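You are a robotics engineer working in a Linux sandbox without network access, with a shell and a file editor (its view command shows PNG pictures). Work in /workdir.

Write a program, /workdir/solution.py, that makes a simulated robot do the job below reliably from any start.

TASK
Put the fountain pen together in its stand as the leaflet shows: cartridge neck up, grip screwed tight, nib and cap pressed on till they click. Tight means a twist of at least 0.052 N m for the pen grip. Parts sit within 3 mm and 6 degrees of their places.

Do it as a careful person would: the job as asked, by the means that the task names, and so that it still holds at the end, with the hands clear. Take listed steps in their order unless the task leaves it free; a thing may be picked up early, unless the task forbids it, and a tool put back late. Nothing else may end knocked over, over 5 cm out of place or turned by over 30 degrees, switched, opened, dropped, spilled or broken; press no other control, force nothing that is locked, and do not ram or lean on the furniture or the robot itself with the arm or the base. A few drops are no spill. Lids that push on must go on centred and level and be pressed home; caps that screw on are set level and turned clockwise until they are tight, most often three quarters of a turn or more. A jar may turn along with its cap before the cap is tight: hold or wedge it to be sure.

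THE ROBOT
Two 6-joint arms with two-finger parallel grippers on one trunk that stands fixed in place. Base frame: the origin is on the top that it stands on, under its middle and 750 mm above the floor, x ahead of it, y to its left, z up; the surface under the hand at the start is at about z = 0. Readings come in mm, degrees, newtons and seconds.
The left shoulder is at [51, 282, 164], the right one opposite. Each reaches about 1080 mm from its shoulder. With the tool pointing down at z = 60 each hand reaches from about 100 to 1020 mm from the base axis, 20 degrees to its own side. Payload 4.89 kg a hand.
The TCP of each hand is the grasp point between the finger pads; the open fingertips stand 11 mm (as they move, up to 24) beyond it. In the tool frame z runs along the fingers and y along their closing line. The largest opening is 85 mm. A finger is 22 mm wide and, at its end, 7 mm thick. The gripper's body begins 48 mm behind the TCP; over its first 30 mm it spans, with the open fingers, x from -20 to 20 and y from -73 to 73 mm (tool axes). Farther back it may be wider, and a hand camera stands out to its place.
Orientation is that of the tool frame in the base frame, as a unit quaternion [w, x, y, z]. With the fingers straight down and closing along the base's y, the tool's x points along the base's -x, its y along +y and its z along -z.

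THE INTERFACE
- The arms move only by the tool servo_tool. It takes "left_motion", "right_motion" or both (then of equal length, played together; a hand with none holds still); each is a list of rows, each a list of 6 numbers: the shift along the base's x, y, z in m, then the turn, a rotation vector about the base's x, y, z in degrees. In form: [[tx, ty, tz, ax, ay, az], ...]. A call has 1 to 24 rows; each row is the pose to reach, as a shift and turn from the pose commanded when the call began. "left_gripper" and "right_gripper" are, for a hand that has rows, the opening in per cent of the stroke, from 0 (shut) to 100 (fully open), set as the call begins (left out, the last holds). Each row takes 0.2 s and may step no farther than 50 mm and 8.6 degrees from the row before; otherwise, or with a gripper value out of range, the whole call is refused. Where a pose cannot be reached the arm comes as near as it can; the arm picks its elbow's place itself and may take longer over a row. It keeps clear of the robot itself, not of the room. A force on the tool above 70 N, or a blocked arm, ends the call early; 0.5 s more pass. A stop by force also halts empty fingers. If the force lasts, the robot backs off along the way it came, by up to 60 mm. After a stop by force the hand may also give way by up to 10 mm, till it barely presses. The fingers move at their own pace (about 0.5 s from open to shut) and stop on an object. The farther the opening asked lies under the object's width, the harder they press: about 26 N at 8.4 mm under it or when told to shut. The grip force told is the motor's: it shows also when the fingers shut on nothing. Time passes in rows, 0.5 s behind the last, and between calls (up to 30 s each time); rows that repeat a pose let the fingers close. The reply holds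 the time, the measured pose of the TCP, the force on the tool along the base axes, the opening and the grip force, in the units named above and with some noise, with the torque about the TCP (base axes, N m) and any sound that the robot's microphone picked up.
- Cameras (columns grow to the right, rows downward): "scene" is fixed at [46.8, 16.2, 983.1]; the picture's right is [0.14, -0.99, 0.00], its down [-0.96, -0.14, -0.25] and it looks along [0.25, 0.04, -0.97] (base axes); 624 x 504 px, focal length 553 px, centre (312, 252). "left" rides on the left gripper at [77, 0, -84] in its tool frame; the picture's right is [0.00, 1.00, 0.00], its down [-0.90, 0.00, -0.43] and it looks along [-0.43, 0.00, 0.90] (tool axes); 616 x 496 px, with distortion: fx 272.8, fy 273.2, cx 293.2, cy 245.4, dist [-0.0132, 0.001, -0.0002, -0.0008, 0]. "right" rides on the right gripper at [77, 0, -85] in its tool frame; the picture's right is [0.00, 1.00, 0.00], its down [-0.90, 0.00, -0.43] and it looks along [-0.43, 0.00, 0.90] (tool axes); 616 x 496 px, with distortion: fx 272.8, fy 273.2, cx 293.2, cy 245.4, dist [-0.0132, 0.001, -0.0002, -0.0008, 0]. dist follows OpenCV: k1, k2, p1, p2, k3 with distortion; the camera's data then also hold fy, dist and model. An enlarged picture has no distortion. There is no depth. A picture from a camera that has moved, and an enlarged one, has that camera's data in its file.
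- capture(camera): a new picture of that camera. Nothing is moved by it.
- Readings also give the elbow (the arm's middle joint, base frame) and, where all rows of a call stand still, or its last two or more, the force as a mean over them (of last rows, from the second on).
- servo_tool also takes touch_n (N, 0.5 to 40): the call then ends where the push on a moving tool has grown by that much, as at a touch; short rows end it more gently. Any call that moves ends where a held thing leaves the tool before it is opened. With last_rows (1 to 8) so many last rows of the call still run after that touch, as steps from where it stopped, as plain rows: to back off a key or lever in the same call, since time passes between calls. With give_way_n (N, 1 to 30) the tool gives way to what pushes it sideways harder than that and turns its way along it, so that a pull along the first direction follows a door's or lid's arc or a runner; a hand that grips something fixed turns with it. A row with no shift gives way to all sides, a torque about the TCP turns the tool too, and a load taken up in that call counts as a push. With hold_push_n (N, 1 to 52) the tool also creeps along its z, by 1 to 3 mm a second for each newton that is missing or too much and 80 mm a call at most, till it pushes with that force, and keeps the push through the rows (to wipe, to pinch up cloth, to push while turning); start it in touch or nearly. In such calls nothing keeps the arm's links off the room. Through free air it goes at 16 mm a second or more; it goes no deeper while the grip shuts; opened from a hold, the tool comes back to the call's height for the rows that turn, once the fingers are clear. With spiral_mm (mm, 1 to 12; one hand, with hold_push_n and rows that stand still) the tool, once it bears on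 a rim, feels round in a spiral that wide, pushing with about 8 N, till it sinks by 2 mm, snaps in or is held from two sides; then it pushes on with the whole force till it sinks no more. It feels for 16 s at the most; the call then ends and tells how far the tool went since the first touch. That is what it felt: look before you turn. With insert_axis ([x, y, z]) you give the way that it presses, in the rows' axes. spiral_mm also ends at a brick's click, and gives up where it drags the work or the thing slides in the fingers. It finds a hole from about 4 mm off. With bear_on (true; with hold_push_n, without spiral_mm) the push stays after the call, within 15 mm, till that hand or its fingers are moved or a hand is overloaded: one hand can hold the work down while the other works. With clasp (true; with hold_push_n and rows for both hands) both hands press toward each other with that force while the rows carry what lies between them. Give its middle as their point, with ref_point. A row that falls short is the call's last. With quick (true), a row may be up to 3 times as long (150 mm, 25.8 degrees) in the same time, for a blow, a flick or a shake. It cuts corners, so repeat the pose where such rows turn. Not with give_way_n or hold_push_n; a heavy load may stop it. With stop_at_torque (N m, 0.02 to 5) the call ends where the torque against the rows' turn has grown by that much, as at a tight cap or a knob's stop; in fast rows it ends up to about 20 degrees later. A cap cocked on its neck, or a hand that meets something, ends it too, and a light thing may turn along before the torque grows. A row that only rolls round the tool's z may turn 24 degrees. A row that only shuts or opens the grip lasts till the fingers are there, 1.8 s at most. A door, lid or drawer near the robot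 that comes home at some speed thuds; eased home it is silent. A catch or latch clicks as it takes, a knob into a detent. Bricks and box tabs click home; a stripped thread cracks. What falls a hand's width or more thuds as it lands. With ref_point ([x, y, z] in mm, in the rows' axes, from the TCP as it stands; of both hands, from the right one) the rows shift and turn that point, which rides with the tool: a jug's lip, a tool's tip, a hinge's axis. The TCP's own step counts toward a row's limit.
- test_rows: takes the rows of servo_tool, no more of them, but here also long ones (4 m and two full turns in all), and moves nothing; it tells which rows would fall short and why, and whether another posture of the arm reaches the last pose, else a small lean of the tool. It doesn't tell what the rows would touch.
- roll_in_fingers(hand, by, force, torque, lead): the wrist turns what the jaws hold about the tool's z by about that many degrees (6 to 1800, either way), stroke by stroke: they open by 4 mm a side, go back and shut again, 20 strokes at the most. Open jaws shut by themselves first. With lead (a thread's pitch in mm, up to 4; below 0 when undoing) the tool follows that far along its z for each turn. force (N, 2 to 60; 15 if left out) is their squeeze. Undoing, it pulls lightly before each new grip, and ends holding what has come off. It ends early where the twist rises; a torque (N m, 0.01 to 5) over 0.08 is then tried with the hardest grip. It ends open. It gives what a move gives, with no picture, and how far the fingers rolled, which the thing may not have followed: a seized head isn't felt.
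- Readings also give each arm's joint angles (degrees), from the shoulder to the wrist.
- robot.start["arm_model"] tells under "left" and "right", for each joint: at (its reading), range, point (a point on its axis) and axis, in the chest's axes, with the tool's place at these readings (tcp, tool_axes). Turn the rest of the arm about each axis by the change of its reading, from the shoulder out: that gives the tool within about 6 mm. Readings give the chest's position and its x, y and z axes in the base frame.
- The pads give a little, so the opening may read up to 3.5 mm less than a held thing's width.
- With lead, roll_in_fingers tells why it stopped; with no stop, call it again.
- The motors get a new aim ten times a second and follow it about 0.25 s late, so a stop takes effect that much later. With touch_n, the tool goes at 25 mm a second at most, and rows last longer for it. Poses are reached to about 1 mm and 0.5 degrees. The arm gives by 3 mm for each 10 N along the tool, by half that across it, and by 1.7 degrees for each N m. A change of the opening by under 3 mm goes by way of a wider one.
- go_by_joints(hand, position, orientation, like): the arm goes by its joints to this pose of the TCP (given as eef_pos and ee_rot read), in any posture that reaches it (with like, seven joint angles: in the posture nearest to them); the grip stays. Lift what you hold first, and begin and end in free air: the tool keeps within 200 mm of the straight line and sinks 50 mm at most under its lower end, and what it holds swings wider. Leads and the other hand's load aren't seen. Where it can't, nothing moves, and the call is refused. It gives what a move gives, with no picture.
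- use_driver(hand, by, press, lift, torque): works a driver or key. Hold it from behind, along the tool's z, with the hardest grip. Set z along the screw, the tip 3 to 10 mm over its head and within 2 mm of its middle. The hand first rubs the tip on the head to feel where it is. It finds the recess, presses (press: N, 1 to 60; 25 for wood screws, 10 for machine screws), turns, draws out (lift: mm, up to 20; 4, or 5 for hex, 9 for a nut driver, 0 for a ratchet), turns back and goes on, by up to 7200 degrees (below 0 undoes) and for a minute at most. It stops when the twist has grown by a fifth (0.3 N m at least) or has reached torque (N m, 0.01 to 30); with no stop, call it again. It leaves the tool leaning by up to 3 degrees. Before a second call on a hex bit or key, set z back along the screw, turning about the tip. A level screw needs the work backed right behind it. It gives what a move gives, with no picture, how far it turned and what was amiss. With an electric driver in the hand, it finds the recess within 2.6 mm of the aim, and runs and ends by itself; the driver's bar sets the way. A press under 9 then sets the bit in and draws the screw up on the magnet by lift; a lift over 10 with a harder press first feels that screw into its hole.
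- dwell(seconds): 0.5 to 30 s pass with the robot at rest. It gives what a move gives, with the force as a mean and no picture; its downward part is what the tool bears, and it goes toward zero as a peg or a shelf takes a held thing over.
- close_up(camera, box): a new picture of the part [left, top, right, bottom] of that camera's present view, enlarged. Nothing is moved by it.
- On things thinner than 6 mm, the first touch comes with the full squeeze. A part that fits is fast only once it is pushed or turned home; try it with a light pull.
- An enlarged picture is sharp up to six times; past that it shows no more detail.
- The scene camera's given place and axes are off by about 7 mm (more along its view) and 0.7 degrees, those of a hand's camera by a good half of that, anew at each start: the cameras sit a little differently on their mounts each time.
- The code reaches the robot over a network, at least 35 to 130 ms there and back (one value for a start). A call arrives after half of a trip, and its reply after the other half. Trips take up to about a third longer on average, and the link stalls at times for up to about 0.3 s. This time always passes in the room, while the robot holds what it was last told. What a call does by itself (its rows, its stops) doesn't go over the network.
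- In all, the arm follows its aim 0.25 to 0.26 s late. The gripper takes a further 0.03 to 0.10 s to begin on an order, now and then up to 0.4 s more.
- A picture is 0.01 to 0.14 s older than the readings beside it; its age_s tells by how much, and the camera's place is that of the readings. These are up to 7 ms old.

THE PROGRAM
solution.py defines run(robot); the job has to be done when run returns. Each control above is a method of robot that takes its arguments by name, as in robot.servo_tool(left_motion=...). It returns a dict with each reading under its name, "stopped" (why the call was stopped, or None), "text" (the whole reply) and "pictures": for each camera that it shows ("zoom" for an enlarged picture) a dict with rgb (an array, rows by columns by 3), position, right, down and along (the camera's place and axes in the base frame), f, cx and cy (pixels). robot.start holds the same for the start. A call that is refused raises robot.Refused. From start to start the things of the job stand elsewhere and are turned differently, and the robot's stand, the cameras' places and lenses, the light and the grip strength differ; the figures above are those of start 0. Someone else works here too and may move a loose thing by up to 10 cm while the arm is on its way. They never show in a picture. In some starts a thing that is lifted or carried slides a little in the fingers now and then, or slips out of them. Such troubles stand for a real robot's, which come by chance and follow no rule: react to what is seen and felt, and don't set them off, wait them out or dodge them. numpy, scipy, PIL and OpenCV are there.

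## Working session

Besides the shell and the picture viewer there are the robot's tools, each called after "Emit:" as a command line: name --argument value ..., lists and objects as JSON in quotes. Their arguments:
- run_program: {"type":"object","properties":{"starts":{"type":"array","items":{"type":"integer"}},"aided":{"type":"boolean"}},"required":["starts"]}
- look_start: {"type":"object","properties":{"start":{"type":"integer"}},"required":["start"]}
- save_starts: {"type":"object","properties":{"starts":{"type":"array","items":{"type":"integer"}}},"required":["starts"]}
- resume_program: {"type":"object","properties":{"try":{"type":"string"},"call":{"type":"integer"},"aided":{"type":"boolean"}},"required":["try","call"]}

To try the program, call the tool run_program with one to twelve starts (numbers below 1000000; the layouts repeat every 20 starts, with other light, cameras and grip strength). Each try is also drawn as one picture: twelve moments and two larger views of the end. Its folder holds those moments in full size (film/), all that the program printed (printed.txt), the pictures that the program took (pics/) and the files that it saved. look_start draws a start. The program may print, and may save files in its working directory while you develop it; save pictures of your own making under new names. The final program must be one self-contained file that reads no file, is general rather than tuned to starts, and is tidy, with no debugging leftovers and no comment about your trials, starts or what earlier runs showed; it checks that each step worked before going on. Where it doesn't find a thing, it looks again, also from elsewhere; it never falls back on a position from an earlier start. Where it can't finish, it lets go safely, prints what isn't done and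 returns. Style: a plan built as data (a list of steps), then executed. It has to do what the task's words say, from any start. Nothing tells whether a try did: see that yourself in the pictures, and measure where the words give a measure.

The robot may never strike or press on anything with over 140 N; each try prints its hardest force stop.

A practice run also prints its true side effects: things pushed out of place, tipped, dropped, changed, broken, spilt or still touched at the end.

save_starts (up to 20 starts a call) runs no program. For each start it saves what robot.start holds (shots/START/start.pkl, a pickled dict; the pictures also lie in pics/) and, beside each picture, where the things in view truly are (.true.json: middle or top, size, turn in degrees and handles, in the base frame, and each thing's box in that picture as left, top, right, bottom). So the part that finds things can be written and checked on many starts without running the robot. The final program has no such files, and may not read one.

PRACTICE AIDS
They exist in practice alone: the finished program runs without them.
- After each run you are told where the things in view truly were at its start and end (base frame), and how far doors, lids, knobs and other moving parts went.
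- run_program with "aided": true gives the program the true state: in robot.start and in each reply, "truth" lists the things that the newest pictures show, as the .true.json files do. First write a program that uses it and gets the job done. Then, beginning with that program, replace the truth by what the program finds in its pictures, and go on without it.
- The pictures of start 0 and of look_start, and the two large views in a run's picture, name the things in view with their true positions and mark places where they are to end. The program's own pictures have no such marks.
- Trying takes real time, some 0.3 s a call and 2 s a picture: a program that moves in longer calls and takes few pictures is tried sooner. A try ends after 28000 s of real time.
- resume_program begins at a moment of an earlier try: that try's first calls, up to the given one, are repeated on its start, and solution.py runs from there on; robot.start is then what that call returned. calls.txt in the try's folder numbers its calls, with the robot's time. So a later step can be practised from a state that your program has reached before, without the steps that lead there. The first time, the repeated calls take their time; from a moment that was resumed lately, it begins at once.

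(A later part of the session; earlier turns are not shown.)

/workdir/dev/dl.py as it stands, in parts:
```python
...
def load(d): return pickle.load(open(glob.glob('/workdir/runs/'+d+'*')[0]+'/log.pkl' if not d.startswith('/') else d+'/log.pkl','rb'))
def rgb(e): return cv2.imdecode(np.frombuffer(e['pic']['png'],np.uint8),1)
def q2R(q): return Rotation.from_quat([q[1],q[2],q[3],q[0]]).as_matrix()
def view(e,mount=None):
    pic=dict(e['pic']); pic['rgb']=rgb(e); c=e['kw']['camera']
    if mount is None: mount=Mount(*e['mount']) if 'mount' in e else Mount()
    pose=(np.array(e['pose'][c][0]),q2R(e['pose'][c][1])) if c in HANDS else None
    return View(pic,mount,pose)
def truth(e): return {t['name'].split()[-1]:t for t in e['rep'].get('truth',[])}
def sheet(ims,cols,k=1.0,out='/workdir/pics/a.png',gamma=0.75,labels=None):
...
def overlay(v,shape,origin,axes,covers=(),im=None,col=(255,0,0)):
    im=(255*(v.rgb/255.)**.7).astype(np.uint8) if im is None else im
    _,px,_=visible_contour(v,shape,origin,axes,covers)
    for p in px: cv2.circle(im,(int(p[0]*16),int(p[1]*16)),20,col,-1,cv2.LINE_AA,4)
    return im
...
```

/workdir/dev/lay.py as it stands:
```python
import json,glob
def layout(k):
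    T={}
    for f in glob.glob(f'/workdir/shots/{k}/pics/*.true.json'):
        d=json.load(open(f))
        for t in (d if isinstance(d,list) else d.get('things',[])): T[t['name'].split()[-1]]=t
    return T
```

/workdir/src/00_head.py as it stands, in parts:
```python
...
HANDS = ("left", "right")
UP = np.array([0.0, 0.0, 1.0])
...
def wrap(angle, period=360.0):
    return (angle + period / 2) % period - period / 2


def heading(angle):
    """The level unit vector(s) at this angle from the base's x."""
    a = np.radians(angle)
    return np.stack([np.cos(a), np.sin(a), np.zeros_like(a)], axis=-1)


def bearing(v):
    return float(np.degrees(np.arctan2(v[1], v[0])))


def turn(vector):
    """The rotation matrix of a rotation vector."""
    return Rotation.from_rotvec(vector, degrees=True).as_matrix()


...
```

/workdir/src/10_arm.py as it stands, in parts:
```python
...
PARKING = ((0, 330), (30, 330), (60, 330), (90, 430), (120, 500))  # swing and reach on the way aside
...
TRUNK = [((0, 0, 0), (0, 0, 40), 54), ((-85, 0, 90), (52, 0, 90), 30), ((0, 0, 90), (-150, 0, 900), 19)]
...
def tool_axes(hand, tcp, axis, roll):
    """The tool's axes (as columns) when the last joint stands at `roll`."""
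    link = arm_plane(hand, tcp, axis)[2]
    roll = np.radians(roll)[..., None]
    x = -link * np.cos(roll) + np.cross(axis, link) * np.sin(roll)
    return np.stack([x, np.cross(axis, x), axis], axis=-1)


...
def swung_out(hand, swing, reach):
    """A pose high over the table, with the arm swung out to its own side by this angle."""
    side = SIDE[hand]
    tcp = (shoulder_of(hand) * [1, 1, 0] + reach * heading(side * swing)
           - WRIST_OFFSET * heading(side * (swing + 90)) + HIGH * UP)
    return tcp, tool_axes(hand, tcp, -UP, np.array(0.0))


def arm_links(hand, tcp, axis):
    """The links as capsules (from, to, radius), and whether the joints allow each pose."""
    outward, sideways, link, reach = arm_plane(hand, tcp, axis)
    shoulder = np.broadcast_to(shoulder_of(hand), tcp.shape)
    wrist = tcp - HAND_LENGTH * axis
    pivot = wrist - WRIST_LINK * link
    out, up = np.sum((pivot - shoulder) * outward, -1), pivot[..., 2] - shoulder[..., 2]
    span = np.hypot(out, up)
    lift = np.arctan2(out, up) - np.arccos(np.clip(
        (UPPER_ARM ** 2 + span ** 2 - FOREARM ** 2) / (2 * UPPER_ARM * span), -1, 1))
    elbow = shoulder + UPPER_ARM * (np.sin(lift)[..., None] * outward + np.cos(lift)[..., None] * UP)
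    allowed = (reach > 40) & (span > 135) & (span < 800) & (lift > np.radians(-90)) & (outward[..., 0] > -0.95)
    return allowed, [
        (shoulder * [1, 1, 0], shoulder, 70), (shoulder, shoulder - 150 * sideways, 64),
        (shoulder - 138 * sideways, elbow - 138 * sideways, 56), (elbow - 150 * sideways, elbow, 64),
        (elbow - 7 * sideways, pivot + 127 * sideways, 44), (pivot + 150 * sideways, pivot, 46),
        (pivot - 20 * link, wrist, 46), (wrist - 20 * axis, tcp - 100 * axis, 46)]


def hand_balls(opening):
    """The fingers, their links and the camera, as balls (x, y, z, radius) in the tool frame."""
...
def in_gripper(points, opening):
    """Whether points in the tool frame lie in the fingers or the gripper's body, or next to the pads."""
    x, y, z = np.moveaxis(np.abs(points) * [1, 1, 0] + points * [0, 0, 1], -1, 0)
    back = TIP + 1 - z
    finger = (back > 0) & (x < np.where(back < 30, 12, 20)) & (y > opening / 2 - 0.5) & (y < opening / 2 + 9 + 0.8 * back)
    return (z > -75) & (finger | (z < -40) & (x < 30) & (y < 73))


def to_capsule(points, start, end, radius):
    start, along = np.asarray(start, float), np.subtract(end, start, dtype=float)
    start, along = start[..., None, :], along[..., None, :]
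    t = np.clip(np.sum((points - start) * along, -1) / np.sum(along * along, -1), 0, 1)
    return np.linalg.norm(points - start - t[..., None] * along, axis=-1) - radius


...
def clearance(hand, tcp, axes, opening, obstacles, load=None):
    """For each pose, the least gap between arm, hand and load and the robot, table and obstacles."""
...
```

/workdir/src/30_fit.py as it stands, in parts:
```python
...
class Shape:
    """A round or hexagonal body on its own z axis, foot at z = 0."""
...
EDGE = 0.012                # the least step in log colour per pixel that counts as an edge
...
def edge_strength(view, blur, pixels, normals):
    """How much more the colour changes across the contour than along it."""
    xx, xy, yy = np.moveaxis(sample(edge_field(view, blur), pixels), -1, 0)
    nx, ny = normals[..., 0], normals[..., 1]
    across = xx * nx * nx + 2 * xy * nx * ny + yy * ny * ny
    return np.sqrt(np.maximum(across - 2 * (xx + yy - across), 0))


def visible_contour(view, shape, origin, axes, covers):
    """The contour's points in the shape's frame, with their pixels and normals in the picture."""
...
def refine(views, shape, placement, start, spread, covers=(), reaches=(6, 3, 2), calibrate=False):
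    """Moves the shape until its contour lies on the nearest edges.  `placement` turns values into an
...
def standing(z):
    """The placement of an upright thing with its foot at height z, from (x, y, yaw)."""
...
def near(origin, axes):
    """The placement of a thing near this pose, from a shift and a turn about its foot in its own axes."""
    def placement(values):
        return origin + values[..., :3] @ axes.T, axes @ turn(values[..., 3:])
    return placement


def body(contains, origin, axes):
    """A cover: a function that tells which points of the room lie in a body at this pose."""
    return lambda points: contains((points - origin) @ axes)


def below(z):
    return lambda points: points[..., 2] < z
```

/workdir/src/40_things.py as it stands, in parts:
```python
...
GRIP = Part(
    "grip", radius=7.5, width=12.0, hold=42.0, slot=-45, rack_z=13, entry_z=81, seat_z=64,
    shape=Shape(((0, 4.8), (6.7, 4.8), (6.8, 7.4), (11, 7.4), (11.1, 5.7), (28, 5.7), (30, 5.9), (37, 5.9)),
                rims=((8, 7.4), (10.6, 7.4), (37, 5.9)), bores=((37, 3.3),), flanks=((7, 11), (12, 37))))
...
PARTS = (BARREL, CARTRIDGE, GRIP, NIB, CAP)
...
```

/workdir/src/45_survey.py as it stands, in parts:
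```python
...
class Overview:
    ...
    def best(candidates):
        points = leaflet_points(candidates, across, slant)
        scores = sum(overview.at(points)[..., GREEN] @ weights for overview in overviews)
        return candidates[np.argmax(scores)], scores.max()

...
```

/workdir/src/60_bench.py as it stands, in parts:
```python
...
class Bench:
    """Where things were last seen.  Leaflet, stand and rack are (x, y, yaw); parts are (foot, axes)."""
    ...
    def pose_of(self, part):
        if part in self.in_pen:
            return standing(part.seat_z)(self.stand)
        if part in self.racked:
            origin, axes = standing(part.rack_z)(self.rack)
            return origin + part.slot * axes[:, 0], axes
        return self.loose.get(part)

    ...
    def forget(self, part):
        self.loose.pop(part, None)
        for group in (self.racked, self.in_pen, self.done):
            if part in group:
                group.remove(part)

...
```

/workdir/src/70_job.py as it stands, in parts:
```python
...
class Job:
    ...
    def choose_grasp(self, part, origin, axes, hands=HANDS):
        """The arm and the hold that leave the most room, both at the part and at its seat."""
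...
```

View /workdir/pics/a.png

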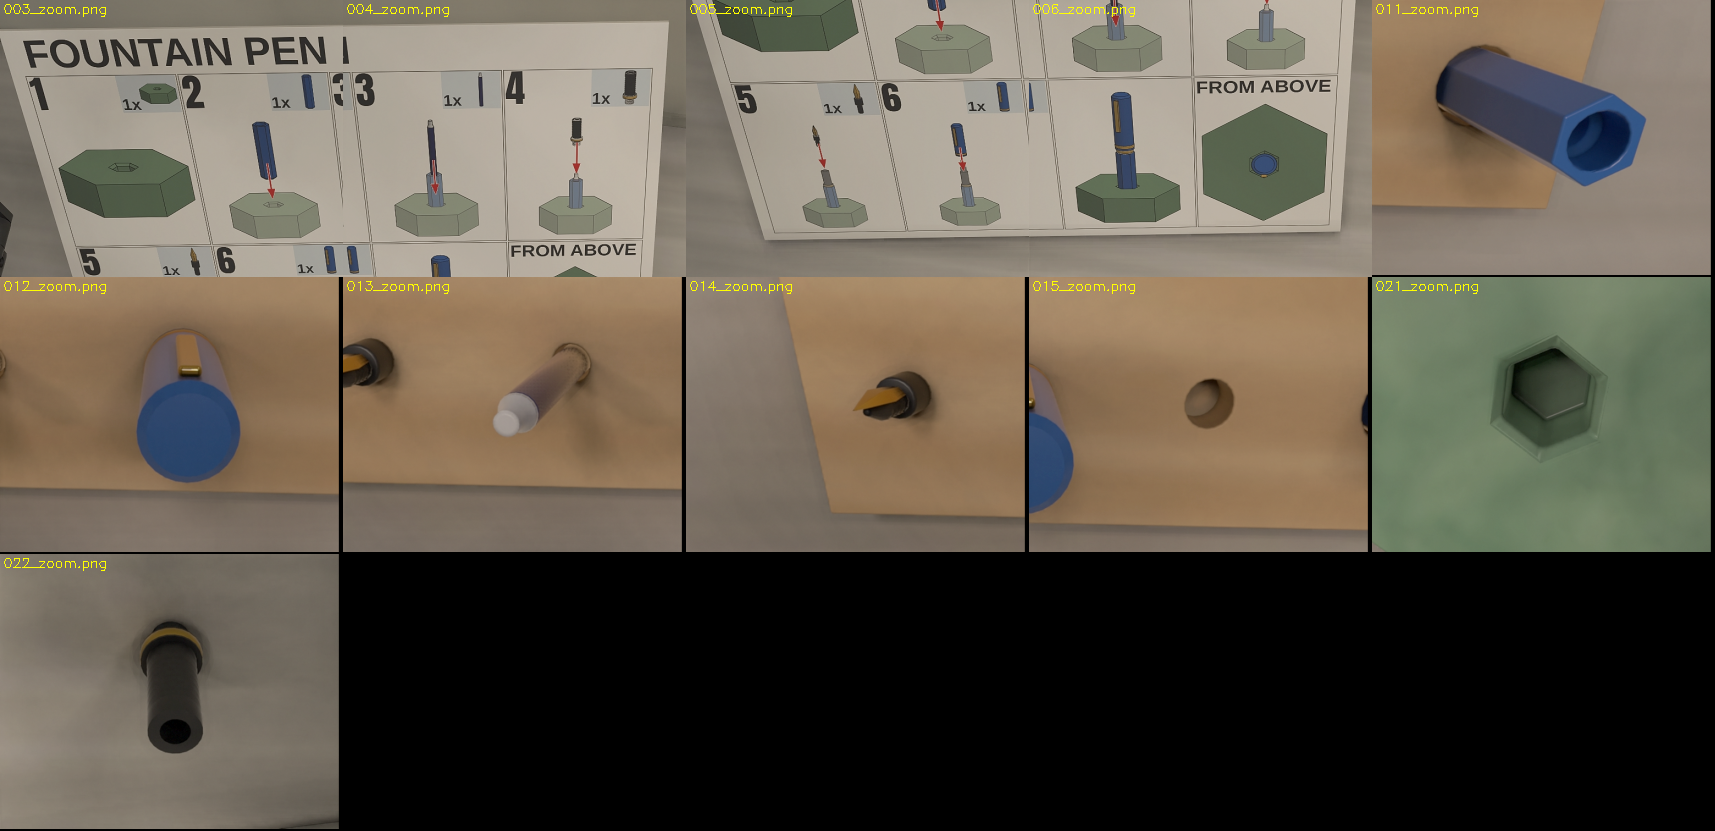

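```bash
cd /workdir; cat > dev/reach.py <<'E'
exec(open('/workdir/dev/dl.py').read())
rows=[]
for d in sorted(glob.glob('/workdir/runs/0*')):
    if not os.path.exists(d+'/log.pkl'): continue
    L=load(d); best={}
    for e in L:
        r=e['rep']
        for h in HANDS:
            if h+'_joint angles' in r and e['call']=='servo_tool' and h+'_motion' in e['kw']:
                j=r[h+'_joint angles']; short='out of reach' in r['text']
                if short: print(d[-12:],e['n'],h,np.round(j,0),np.round(r[h+'_eef_pos']),[l for l in r['text'].split('\n') if 'out of reach' in l][0][-90:])
                elif abs(j[3])>best.get(h,(0,))[0]: best[h]=(abs(j[3]),np.round(j,0),np.round(r[h+'_eef_pos']))
    for h,b in best.items():
        if b[0]>150: print('   ok',d[-12:],h,b)
E
python3 dev/reach.py 2>&1 | cut -c1-230 | head -60
```

```text
   ok /011_start21 right (156.2, array([ 43., -23.,   0., 156., 133.,  90.,   8.]), array([ 130., -173.,   45.]))
   ok /013_start24 right (157.5, array([ 21., -26.,   0., 158., 131.,  90.,   4.]), array([ 206., -222.,   45.]))
   ok /013_start29 right (155.8, array([ 36., -22.,   0., 156., 134.,  90.,   9.]), array([ 162., -180.,   44.]))
   ok /014_start10 right (155.0, array([ 16., -21.,   0., 155., 134.,  90.,   2.]), array([ 246., -229.,   46.]))
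/014_start11 82 right [ -4. -33.   0. 159. 126.  90.  -3.] [ 255. -299.   50.] m can: row 6 (row 6: the arm would meet the robot's body; short by 7.0 mm and 0.0 degrees)
/014_start11 84 right [ -4. -33.   0. 159. 126.  90.  -3.] [ 255. -299.   50.] m can: row 1 (row 1: the arm would meet the robot's body; short by 6.0 mm and 0.0 degrees)
/014_start11 85 right [ -4. -33.   0. 159. 126.  90.  -3.] [ 255. -299.   50.] m can: row 1 (row 1: the arm would meet the robot's body; short by 4.0 mm and 0.0 degrees)
/014_start11 86 right [ -4. -33.   0. 159. 126.  90.  -3.] [ 255. -299.   50.] m can: row 1 (row 1: the arm would meet the robot's body; short by 4.0 mm and 0.0 degrees)
/014_start11 87 right [ -4. -33.   0. 159. 126.  90.  -3.] [ 255. -299.   50.] m can: row 1 (row 1: the arm would meet the robot's body; short by 4.0 mm and 0.0 degrees)
/014_start11 88 right [ -4. -33.   0. 159. 126.  90.  -3.] [ 255. -299.   50.] m can: row 1 (row 1: the arm would meet the robot's body; short by 4.0 mm and 0.0 degrees)
/014_start11 89 right [ -4. -33.   0. 159. 126.  90.  -3.] [ 255. -299.   50.] m can: row 1 (row 1: the arm would meet the robot's body; short by 4.0 mm and 0.0 degrees)
/014_start11 90 right [ -4. -33.   0. 159. 126.  90.  -3.] [ 255. -299.   50.] m can: row 1 (row 1: the arm would meet the robot's body; short by 4.0 mm and 0.0 degrees)
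/014_start11 91 right [ -4. -33.   0. 159. 126.  90.  -3.] [ 255. -299.   50.] m can: row 1 (row 1: the arm would meet the robot's body; short by 4.0 mm and 0.0 degrees)
   ok /014_start11 right (158.7, array([ -4., -33.,   0., 159., 126.,  90.,  -3.]), array([ 255., -299.,   50.]))
/014_start12 25 right [ 31. -58.   0. 151.  93.  90. 162.] [ 101. -237.  126.] can: row 18 (row 18: the arm would meet the robot's body; short by 4.0 mm and 4.0 degrees)
   ok /014_start12 left (152.5, array([  24.,  -45.,    0.,  152.,  109.,   90., -165.]), array([171., 224., 107.]))
s/014_start5 83 right [ 20. -42.   0. 158. 116.  90.  40.] [ 169. -237.   63.] m can: row 3 (row 3: the arm would meet the robot's body; short by 5.0 mm and 0.0 degrees)
s/014_start5 85 right [ 20. -42.   0. 158. 116.  90.  40.] [ 168. -237.   63.]  can: row 1 (row 1: the arm would meet the robot's body; short by 15.0 mm and 0.0 degrees)
s/014_start5 86 right [ 20. -42.   0. 158. 116.  90.  40.] [ 168. -237.   63.] m can: row 1 (row 1: the arm would meet the robot's body; short by 7.0 mm and 0.0 degrees)
s/014_start5 87 right [ 20. -42.   0. 158. 116.  90.  40.] [ 168. -237.   63.] m can: row 1 (row 1: the arm would meet the robot's body; short by 8.0 mm and 0.0 degrees)
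s/014_start5 88 right [ 20. -42.   0. 158. 116.  90.  40.] [ 168. -237.   63.] m can: row 1 (row 1: the arm would meet the robot's body; short by 8.0 mm and 0.0 degrees)
s/014_start5 89 right [ 20. -42.   0. 158. 116.  90.  40.] [ 168. -237.   63.] m can: row 1 (row 1: the arm would meet the robot's body; short by 8.0 mm and 0.0 degrees)
s/014_start5 90 right [ 20. -42.   0. 158. 116.  90.  40.] [ 168. -237.   63.] m can: row 1 (row 1: the arm would meet the robot's body; short by 8.0 mm and 0.0 degrees)
s/014_start5 91 right [ 20. -42.   0. 158. 116.  90.  40.] [ 168. -237.   63.] m can: row 1 (row 1: the arm would meet the robot's body; short by 9.0 mm and 0.0 degrees)
s/014_start5 92 right [ 20. -42.   0. 158. 116.  90.  40.] [ 168. -237.   63.] m can: row 1 (row 1: the arm would meet the robot's body; short by 8.0 mm and 0.0 degrees)
s/014_start5 99 right [ 20. -44.   0. 159. 115.  90.  40.] [ 168. -238.   64.] m can: row 2 (row 2: the arm would meet the robot's body; short by 4.0 mm and 0.0 degrees)
s/014_start5 101 right [ 20. -44.   0. 159. 115.  90.  40.] [ 168. -238.   64.]  can: row 1 (row 1: the arm would meet the robot's body; short by 14.0 mm and 0.0 degrees)
s/014_start5 102 right [ 20. -44.   0. 159. 115.  90.  40.] [ 168. -238.   64.] m can: row 1 (row 1: the arm would meet the robot's body; short by 8.0 mm and 0.0 degrees)
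s/014_start5 103 right [ 20. -44.   0. 159. 115.  90.  40.] [ 168. -238.   64.] m can: row 1 (row 1: the arm would meet the robot's body; short by 8.0 mm and 0.0 degrees)
s/014_start5 104 right [ 20. -44.   0. 159. 115.  90.  40.] [ 168. -238.   64.] m can: row 1 (row 1: the arm would meet the robot's body; short by 9.0 mm and 0.0 degrees)
s/014_start5 105 right [ 20. -44.   0. 159. 115.  90.  40.] [ 168. -238.   64.] m can: row 1 (row 1: the arm would meet the robot's body; short by 8.0 mm and 0.0 degrees)
s/014_start5 106 right [ 20. -44.   0. 159. 115.  90.  40.] [ 168. -238.   64.] m can: row 1 (row 1: the arm would meet the robot's body; short by 8.0 mm and 0.0 degrees)
s/014_start5 107 right [ 20. -44.   0. 159. 115.  90.  40.] [ 168. -238.   64.] m can: row 1 (row 1: the arm would meet the robot's body; short by 9.0 mm and 0.0 degrees)
s/014_start5 108 right [ 20. -44.   0. 159. 115.  90.  40.] [ 168. -238.   64.] m can: row 1 (row 1: the arm would meet the robot's body; short by 9.0 mm and 0.0 degrees)
s/014_start5 115 right [ 20. -43.   0. 158. 115.  90.  40.] [ 168. -238.   64.] m can: row 3 (row 3: the arm would meet the robot's body; short by 8.0 mm and 0.0 degrees)
s/014_start5 117 right [ 20. -43.   0. 158. 115.  90.  40.] [ 167. -238.   64.]  can: row 1 (row 1: the arm would meet the robot's body; short by 15.0 mm and 0.0 degrees)
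s/014_start5 118 right [ 20. -43.   0. 158. 115.  90.  40.] [ 167. -238.   64.] m can: row 1 (row 1: the arm would meet the robot's body; short by 8.0 mm and 0.0 degrees)
s/014_start5 119 right [ 20. -43.   0. 158. 115.  90.  40.] [ 167. -238.   64.] m can: row 1 (row 1: the arm would meet the robot's body; short by 9.0 mm and 0.0 degrees)
s/014_start5 120 right [ 20. -43.   0. 158. 115.  90.  40.] [ 167. -238.   64.] m can: row 1 (row 1: the arm would meet the robot's body; short by 8.0 mm and 0.0 degrees)
s/014_start5 121 right [ 20. -43.   0. 158. 115.  90.  40.] [ 167. -238.   64.]  can: row 1 (row 1: the arm would meet the robot's body; short by 10.0 mm and 0.0 degrees)
s/014_start5 122 right [ 20. -43.   0. 158. 115.  90.  40.] [ 167. -238.   64.] m can: row 1 (row 1: the arm would meet the robot's body; short by 8.0 mm and 0.0 degrees)
s/014_start5 123 right [ 20. -43.   0. 158. 115.  90.  40.] [ 167. -238.   64.] m can: row 1 (row 1: the arm would meet the robot's body; short by 9.0 mm and 0.0 degrees)
s/014_start5 124 right [ 20. -43.   0. 158. 115.  90.  40.] [ 167. -238.   64.] m can: row 1 (row 1: the arm would meet the robot's body; short by 8.0 mm and 0.0 degrees)
   ok s/014_start5 right (158.6, array([ 20., -44.,   0., 159., 115.,  90.,  40.]), array([ 168., -238.,   64.]))
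   ok s/014_start6 right (155.5, array([ 40., -22.,   0., 156., 134.,  90.,   6.]), array([ 144., -171.,   46.]))
   ok s/014_start7 right (158.2, array([ 12., -27.,   0., 158., 131.,  90.,   1.]), array([ 230., -247.,   42.]))
```

```bash
cd /workdir; cat > dev/holds.py <<'E'
# collects all see_hold pictures with truth into holds.pkl
exec(open('/workdir/dev/dl.py').read())
out=[]
for d in sorted(glob.glob('/workdir/runs/0*')):
    if not os.path.exists(d+'/log.pkl') or int(d.split('/')[-1][:3])<11: continue
    L=load(d); first={}
    for e in L:
        if 'see_hold' in e['stack'] and e.get('fits') and truth(e):
            n=e['fits'][0]['name']; T=truth(e)
            if n not in T: continue
            h=e['kw']['camera']; tcp,R=np.array(e['pose'][h][0]),q2R(e['pose'][h][1])
            f=e['fits'][-1]
            if 'fetch' in e['stack']: first[n]=((f['origin']-tcp)@R,R.T@f['axes'],(np.array(T[n]['centre'])-tcp)@R)
            elif n in first: out.append(dict(run=d.split('/')[-1],e=e,name=n,first=first[n],T=T[n]))
pickle.dump(out,open('/workdir/dev/holds.pkl','wb')); print(len(out))
for o in out:
    if o['name'] in('nib','cap'):
        e=o['e']; h=e['kw']['camera']; tcp,R=np.array(e['pose'][h][0]),q2R(e['pose'][h][1])
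        print(o['run'],e['n'],o['name'],'twist',round(wrap(o['T']['yaw']-bearing((R@o['first'][1])[:,0]))),'by',round(wrap(bearing(-R[:,0])-o['T']['yaw'])),np.round((np.array(o['T']['centre'])-tcp)@R-o['first'][2],1),round(e['fits'][-1]['support'],2))
E
python3 dev/holds.py
```

```text
60
011_start21 218 nib twist 10 by 122 [-0.9 -0.1 -0.3] 0.63
011_start21 257 cap twist 0 by 90 [-0.  -0.4 -0.1] 0.88
011_start21 280 cap twist 0 by 90 [0.6 0.1 0.1] 0.8
011_start22 198 nib twist 4 by 142 [ 0.3 -0.2 -0.2] 0.49
011_start22 233 cap twist 0 by 90 [-0.4 -0.8  0.3] 0.88
011_start23 186 nib twist -2 by 102 [ 0.  -0.3  0.1] 0.53
011_start23 223 cap twist 1 by 89 [0.6 0.3 0.4] 0.84
011_start23 245 cap twist 0 by 90 [-0.6  0.4  0.5] 0.84
013_start24 242 nib twist -1 by 118 [-0.6  0.  -0.4] 0.62
013_start24 288 cap twist 0 by 91 [-0.5 -0.5  0.2] 0.94
013_start29 252 nib twist -22 by 150 [-0.1 -0.1 -0.7] 0.54
013_start29 295 cap twist 0 by 91 [-1.   0.4  0.4] 0.84
014_start0 162 nib twist 3 by 113 [ 0.1  0.2 -0.8] 0.53
014_start0 195 cap twist -14 by 104 [-0.1 -0.1  0.5] 0.82
014_start10 169 nib twist 1 by 100 [ 0.1  0.1 -0.5] 0.58
014_start10 201 cap twist 0 by 90 [-0.3  0.1  0. ] 0.9
014_start11 187 nib twist 2 by 22 [ 0.2 -0.6  0.1] 0.66
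014_start11 220 cap twist 0 by 91 [-0.1 -0.1  0.1] 0.96
014_start12 189 nib twist -1 by 30 [0.  0.3 2.5] 0.34
014_start12 224 cap twist -19 by 110 [-0.6  0.6  0. ] 0.85
014_start6 178 nib twist 2 by 120 [ 0.  -0.3 -0.7] 0.68
014_start6 210 cap twist 14 by 76 [ 0.3 -0.8 -0.4] 0.83
014_start7 162 nib twist 1 by 130 [-0.6 -0.7 -0.1] 0.55
014_start7 194 cap twist 0 by 90 [ 0.8 -0.6  0.3] 0.92
```

```bash
cd /workdir; cat > dev/feas.py <<'E'
exec(open('/workdir/dev/dl.py').read()); exec(open('/workdir/dev/lay.py').read())
class FA:
    def __init__(s,h): s.hand=h; s.pose=swung_out(h,*PARKING[-1])
def job_for(k):
    T=layout(k); j=Job.__new__(Job); j.bench=b=Bench(); j.arms={h:FA(h) for h in HANDS}; j.arm=None; j.hold=None; j.refused=[]; j.yaw=None
    f=lambda n:np.r_[T[n]['centre'][:2],T[n]['yaw']]
    b.leaflet,b.stand,b.rack=f('leaflet'),f('stand'),f('rack')
    if 'grip' in T: b.loose[GRIP]=standing(0)(f('grip'))
    return j,T
if __name__=='__main__':
  for k in range(20):
    j,T=job_for(k); b=j.bench; s=''
    for p in PARTS:
        if b.pose_of(p) is None: s+=' ?'; continue
        s+=' '+p.name[:3]+':'
        for h in HANDS:
            try: j.choose_grasp(p,*b.pose_of(p),hands=[h]); s+=h[0]
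            except Trouble: s+='-'
        b.forget(p); b.in_pen.append(p)
    print(k,'stand',b.stand,'rack',b.rack,'grip',T.get('grip',{}).get('centre',[0,0])[:2],'leaf',b.leaflet[:2],s)
E
sed -i 's/(span > 135)/(span > 166)/' src/10_arm.py; python3 dev/feas.py | sed 's/\. / /g; s/  */ /g'; python3 - <<'E'
exec(open('/workdir/dev/dl.py').read())
tcp=np.array([[101.,-237,126]]); R=tool_axes('right',tcp,-UP[None],np.array([162.]))
print(clearance('right',tcp,R,30,[]))
al,links=arm_links('right',tcp,R[...,2]); b=hand_balls(30); P=tcp[:,None]+np.einsum('nij,kj->nki',R,b[:,:3])
for l in links[:5]: d=to_capsule(P,*l)[0]-b[:,3]; print(d.min(),d.argmin())
for l in TRUNK: d=to_capsule(P,*l)[0]-b[:,3]; print(d.min(),d.argmin())
E
```

```text
0 stand [245 182 -38.] rack [261 -82 -92.] grip [337.0, 194.0] leaf [500 205.] bar:lr car:lr gri:lr nib:lr cap:lr
1 stand [126 138 87.] rack [127 -82 -88.] grip [223.0, 24.0] leaf [387 226.] bar:lr car:lr gri:lr nib:lr cap:lr
2 stand [125 234 98.] rack [125 20 -90.] grip [176.0, 86.0] leaf [382 314.] bar:-r car:lr gri:lr nib:lr cap:lr
3 stand [333 172 126.] rack [270 -88 -85.] grip [226.0, -85.0] leaf [550 252.] bar:lr car:lr gri:lr nib:lr cap:lr
[32.23455887]
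55.01138228995782 6
32.23455887099517 6
50.00767742549317 6
424.63232898780734 6
137.81188507271528 6
178.32237139244126 18
165.71476397487646 18
174.75368745543054 2Traceback (most recent call last):
  File "/workdir/dev/feas.py", line 12, in <module>
    j,T=job_for(k); b=j.bench; s=''
        ~~~~~~~^^^
  File "/workdir/dev/feas.py", line 7, in job_for
    b.leaflet,b.stand,b.rack=f('leaflet'),f('stand'),f('rack')
                                                     ~^^^^^^^^
  File "/workdir/dev/feas.py", line 6, in <lambda>
    f=lambda n:np.r_[T[n]['centre'][:2],T[n]['yaw']]
                     ~^^^
KeyError: 'rack'
```

```bash
cd /workdir; python3 - <<'E'
import re
s=open('dev/lay.py').read()
s=s.replace("    return T\n","""    for d in sorted(glob.glob('/workdir/runs/0*')):
        if int(d.split('start')[-1])%20==k and os.path.exists(d+'/log.pkl') and not all(n in T for n in('rack','grip','stand','leaflet')):
            for e in load(d)[:30]:
                for n,t in truth(e).items(): T.setdefault(n,t)
    for n,slot in (('cap',0),('barrel',-90),('cartridge',45),('nib',90)):
        if 'rack' not in T and n in T: T['rack']=dict(centre=np.round(np.array(T[n]['centre'])-slot*heading(T[n]['yaw'])),yaw=T[n]['yaw'])
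    return T
""")
open('dev/lay.py','w').write(s)
s=open('dev/feas.py').read()
s=s.replace("    j,T=job_for(k); b","    try: j,T=job_for(k)\n    except KeyError as e: print(k,'no',e); continue\n    b")
open('dev/feas.py','w').write(s)
E
python3 dev/feas.py | sed 's/\. / /g; s/  */ /g'
```

```text
0 stand [245 182 -38.] rack [261 -82 -92.] grip [337.0, 194.0] leaf [500 205.] bar:lr car:lr gri:lr nib:lr cap:lr
1 stand [126 138 87.] rack [127 -82 -88.] grip [223.0, 24.0] leaf [387 226.] bar:lr car:lr gri:lr nib:lr cap:lr
2 stand [125 234 98.] rack [125 20 -90.] grip [176.0, 86.0] leaf [382 314.] bar:-r car:lr gri:lr nib:lr cap:lr
3 stand [333 172 126.] rack [270 -88 -85.] grip [226.0, -85.0] leaf [550 252.] bar:lr car:lr gri:lr nib:lr cap:lr
4 stand [275 204 -28.] rack [ 222 -134 -101.] grip [167.0, 135.0] leaf [509 163.] bar:lr car:lr gri:lr nib:l- cap:lr
5 stand [197 262 165.] rack [ 202 -86 -116.] grip [168.0, -238.0] leaf [441 223.] bar:-r car:lr gri:l- nib:lr cap:lr
6 stand [ 89 203 26.] rack [137 -80 -86.] grip [214.0, -69.0] leaf [366 268.] bar:lr car:lr gri:lr nib:lr cap:lr
7 stand [163 172 -6.] rack [176 -76 -94.] grip [231.0, -246.0] leaf [422 247.] bar:lr car:lr gri:l- nib:lr cap:lr
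8 stand [ 76 219 -81.] rack [131 24 -90.] grip [215.0, 86.0] leaf [377 320.] bar:-r car:lr gri:lr nib:lr cap:lr
9 stand [ 49 192 87.] rack [176 -90 -99.] grip [255.0, -151.0] leaf [397 263.] bar:lr car:lr gri:lr nib:lr cap:lr
10 stand [ 176 194 -153.] rack [ 242 -139 -87.] grip [315.0, -95.0] leaf [464 227.] bar:lr car:lr gri:lr nib:lr cap:lr
11 stand [108 105 102.] rack [ 172 -182 -87.] grip [256.0, -298.0] leaf [459 105.] bar:lr car:lr gri:l- nib:l- cap:lr
12 stand [172 223 154.] rack [ 194 -126 -96.] grip [111.0, -229.0] leaf [405 164.] bar:lr car:lr gri:l- nib:l- cap:lr
13 stand [ 107 207 -163.] rack [185 -83 -89.] grip [0, 0] leaf [426 265.] bar:lr car:lr ? nib:lr cap:lr
14 stand [147 272 170.] rack [178 -37 -86.] grip [171.0, 131.0] leaf [416 280.] bar:-r car:lr gri:lr nib:-r cap:lr
15 stand [138 122 -68.] rack [119 -88 -90.] grip [0, 0] leaf [357 211.] bar:lr car:lr ? nib:l- cap:lr
16 stand [174 163 -21.] rack [ 149 -130 -85.] grip [216.0, -163.0] leaf [388 157.] bar:lr car:lr gri:lr nib:l- cap:lr
17 stand [160 80 113.] rack [ 113 -137 -85.] grip [0, 0] leaf [400 207.] bar:lr car:lr ? nib:l- cap:lr
18 stand [131 249 10.] rack [176 -27 -90.] grip [236.0, -31.0] leaf [421 267.] bar:-r car:lr gri:lr nib:lr cap:lr
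19 stand [143 46 13.] rack [ 142 -188 -87.] grip [135.0, -42.0] leaf [376 149.] bar:lr car:lr gri:lr nib:l- cap:lr
```

```bash
cd /workdir; cat > dev/nibs.py <<'E'
exec(open('/workdir/dev/dl.py').read())
H=[o for o in pickle.load(open('/workdir/dev/holds.pkl','rb')) if o['name']=='nib']
ims=[];lab=[]
for o in H[:10]:
    e=o['e']; im=(255*(rgb(e)/255.)**.6).astype(np.uint8)
    for p in e['fits'][-1]['px']: cv2.circle(im,(int(p[0]*16),int(p[1]*16)),14,(255,0,0),-1,cv2.LINE_AA,4)
    ims.append(im[20:-20,170:-170]); lab.append(o['run']+' %.2f'%e['fits'][-1]['support'])
sheet(ims,5,1.15,gamma=1,labels=lab)
E
python3 dev/nibs.py
```

```text
(no output)
```

View /workdir/pics/a.png

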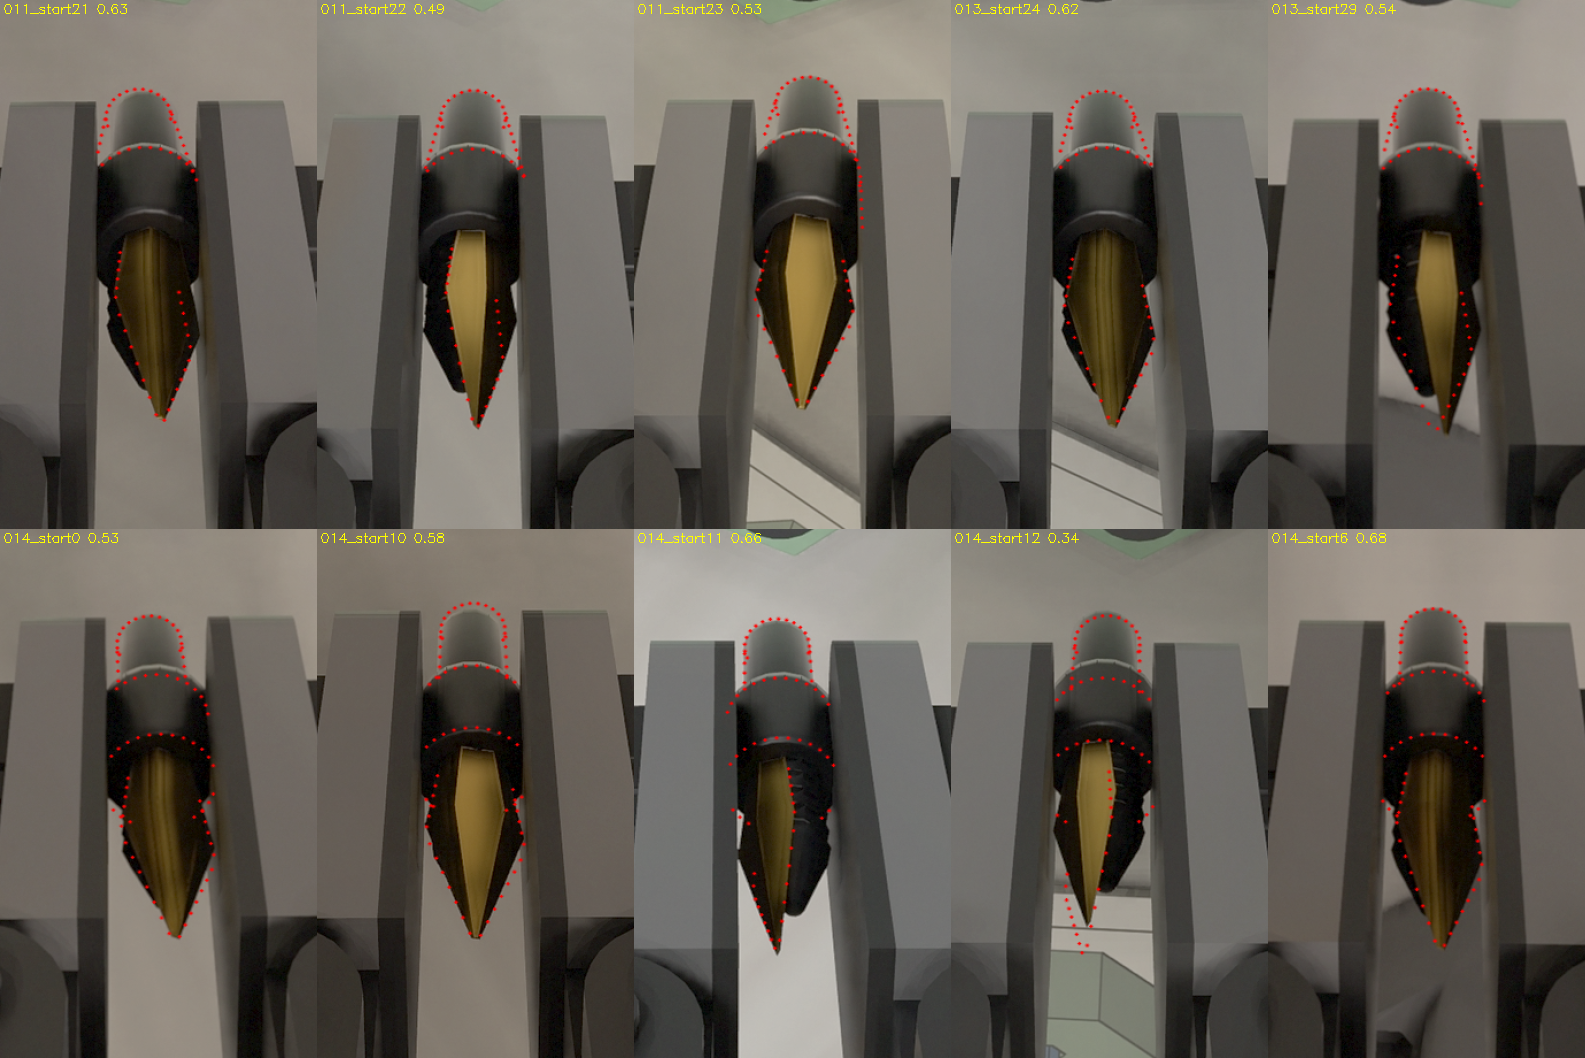

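```bash
cd /workdir; cat > dev/nibfit.py <<'E'
exec(open('/workdir/dev/dl.py').read())
import dataclasses
data=[]
for d in sorted(glob.glob('/workdir/runs/01[34]*')):
    for e in load(d):
        if e.get('fits') and e['fits'][-1]['name']=='nib' and 'nib' in truth(e) and not (d.endswith('start12') and 'fetch' not in e['stack']):
            f=e['fits'][-1]; v=view(e); op=e['pose'][e['kw']['camera']][2]
            v.covers=[body(lambda p,op=op:in_gripper(p,op),*v.pose)]
            z=f['origin'][2]; cov=[below(19.7)] if z<12 else [below(100.7)] if abs(z-89)<.1 else []
            ax=turn([0,0,wrap(truth(e)['nib']['yaw']-bearing(f['axes'][:,0]))])@f['axes']
            data.append([v,f['origin'],ax,cov,d[-11:]+'#%d'%e['n']])
print(len(data))
def mk(t):
    a0,b0,a1,b1,z1,c0,d0,c1,d1,yt,zt,r0,r1,h0,h1,hf=t
    L=[]
    for s in(1,-1):
        L+=[((s*a0,b0,21.5),(s*a1,b1,z1)),((s*a1,b1,z1),(s*.15,yt,zt)),((s*c0,d0,21.5),(s*c1,d1,z1)),((s*c1,d1,z1),(s*.15,yt-.1,zt))]
    return Shape(((0,r0),(11.9,r0),(12,r1),(h1,r1),(h1+.1,2.3),(30,2.3),(35,.5),(40,.1)),rims=((hf,r0),(h0,r1),(h1,r1)),flanks=((0,11.9),(12,21)),lines=tuple(L))
t=np.array([2.9,-.5,4.0,-.3,29.7,1.5,-2.8,2.1,-3.2,-1.0,40,2.9,4.45,12.2,20.7,0])
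def score(t,fit=False):
    S=mk(t); tot=0; sup=[]
    for D in data:
        v,o,ax,cov,_=D
        if fit:
            f=refine([v],S,near(o,ax),np.zeros(6),(1,1,.01,.3,.3,.01),cov,reaches=(5,3,2)); D[1],D[2]=f.origin,f.axes; sup.append(f.support); continue
        _,px,n=visible_contour(v,S,o,ax,cov); s=edge_strength(v,BL,px[None],n[None]); tot+=(s/(s+3*EDGE)).mean()
    return np.array(sup) if fit else tot/len(data)
for it,(BL,st) in enumerate(((2.2,.3),(2.2,.2),(1.2,.12),(1.2,.06))):
    print(np.round(np.percentile(score(t,True),[0,25,50,100]),2)); best=score(t)
    for k in list(range(15)):
        for sg in(1,-1):
            while True:
                u=t.copy(); u[k]+=sg*st*(.3 if k in(11,12) else 1); s=score(u)
                if s<=best: break
                t,best=u,s
    print(np.round(t,2).tolist(),best)
sup=score(t,True); print(np.round(sup,2))
S=mk(t); sheet([overlay(v,S,o,ax,cov)[20:-20,170:-170] for v,o,ax,cov,_ in data[2::3][:12]],6,1,gamma=1)
E
time python3 dev/nibfit.py
```

```text
38
[0.37 0.57 0.66 0.83]
[2.9, -1.1, 3.4, -0.3, 28.8, 1.2, -2.5, 1.8, -3.2, -1.0, 40.0, 2.54, 4.45, 12.2, 20.4, 0.0] 0.6708219684695058
[0.29 0.7  0.76 0.92]
[2.9, -0.9, 3.6, -0.5, 29.0, 1.2, -2.5, 1.8, -3.2, -1.0, 39.8, 2.54, 4.45, 12.2, 20.4, 0.0] 0.6767218443525715
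[0.41 0.73 0.76 0.91]
[2.9, -1.02, 3.6, -0.62, 29.12, 1.32, -2.5, 1.8, -3.2, -0.88, 39.92, 2.54, 4.45, 12.08, 20.4, 0.0] 0.6672286844544382
[0.41 0.75 0.8  0.93]
[2.96, -1.02, 3.6, -0.74, 29.24, 1.32, -2.56, 1.8, -3.08, -0.94, 40.04, 2.56, 4.43, 12.08, 20.4, 0.0] 0.6712730869013159
[0.79 0.78 0.86 0.68 0.46 0.77 0.82 0.72 0.63 0.41 0.78 0.76 0.85 0.75
 0.7  0.85 0.91 0.8  0.75 0.8  0.83 0.86 0.74 0.73 0.83 0.78 0.87 0.77
 0.75 0.86 0.8  0.72 0.72 0.77 0.94 0.83 0.73 0.75]
real	1m1.429s
user	0m59.984s
sys	0m1.636s
```

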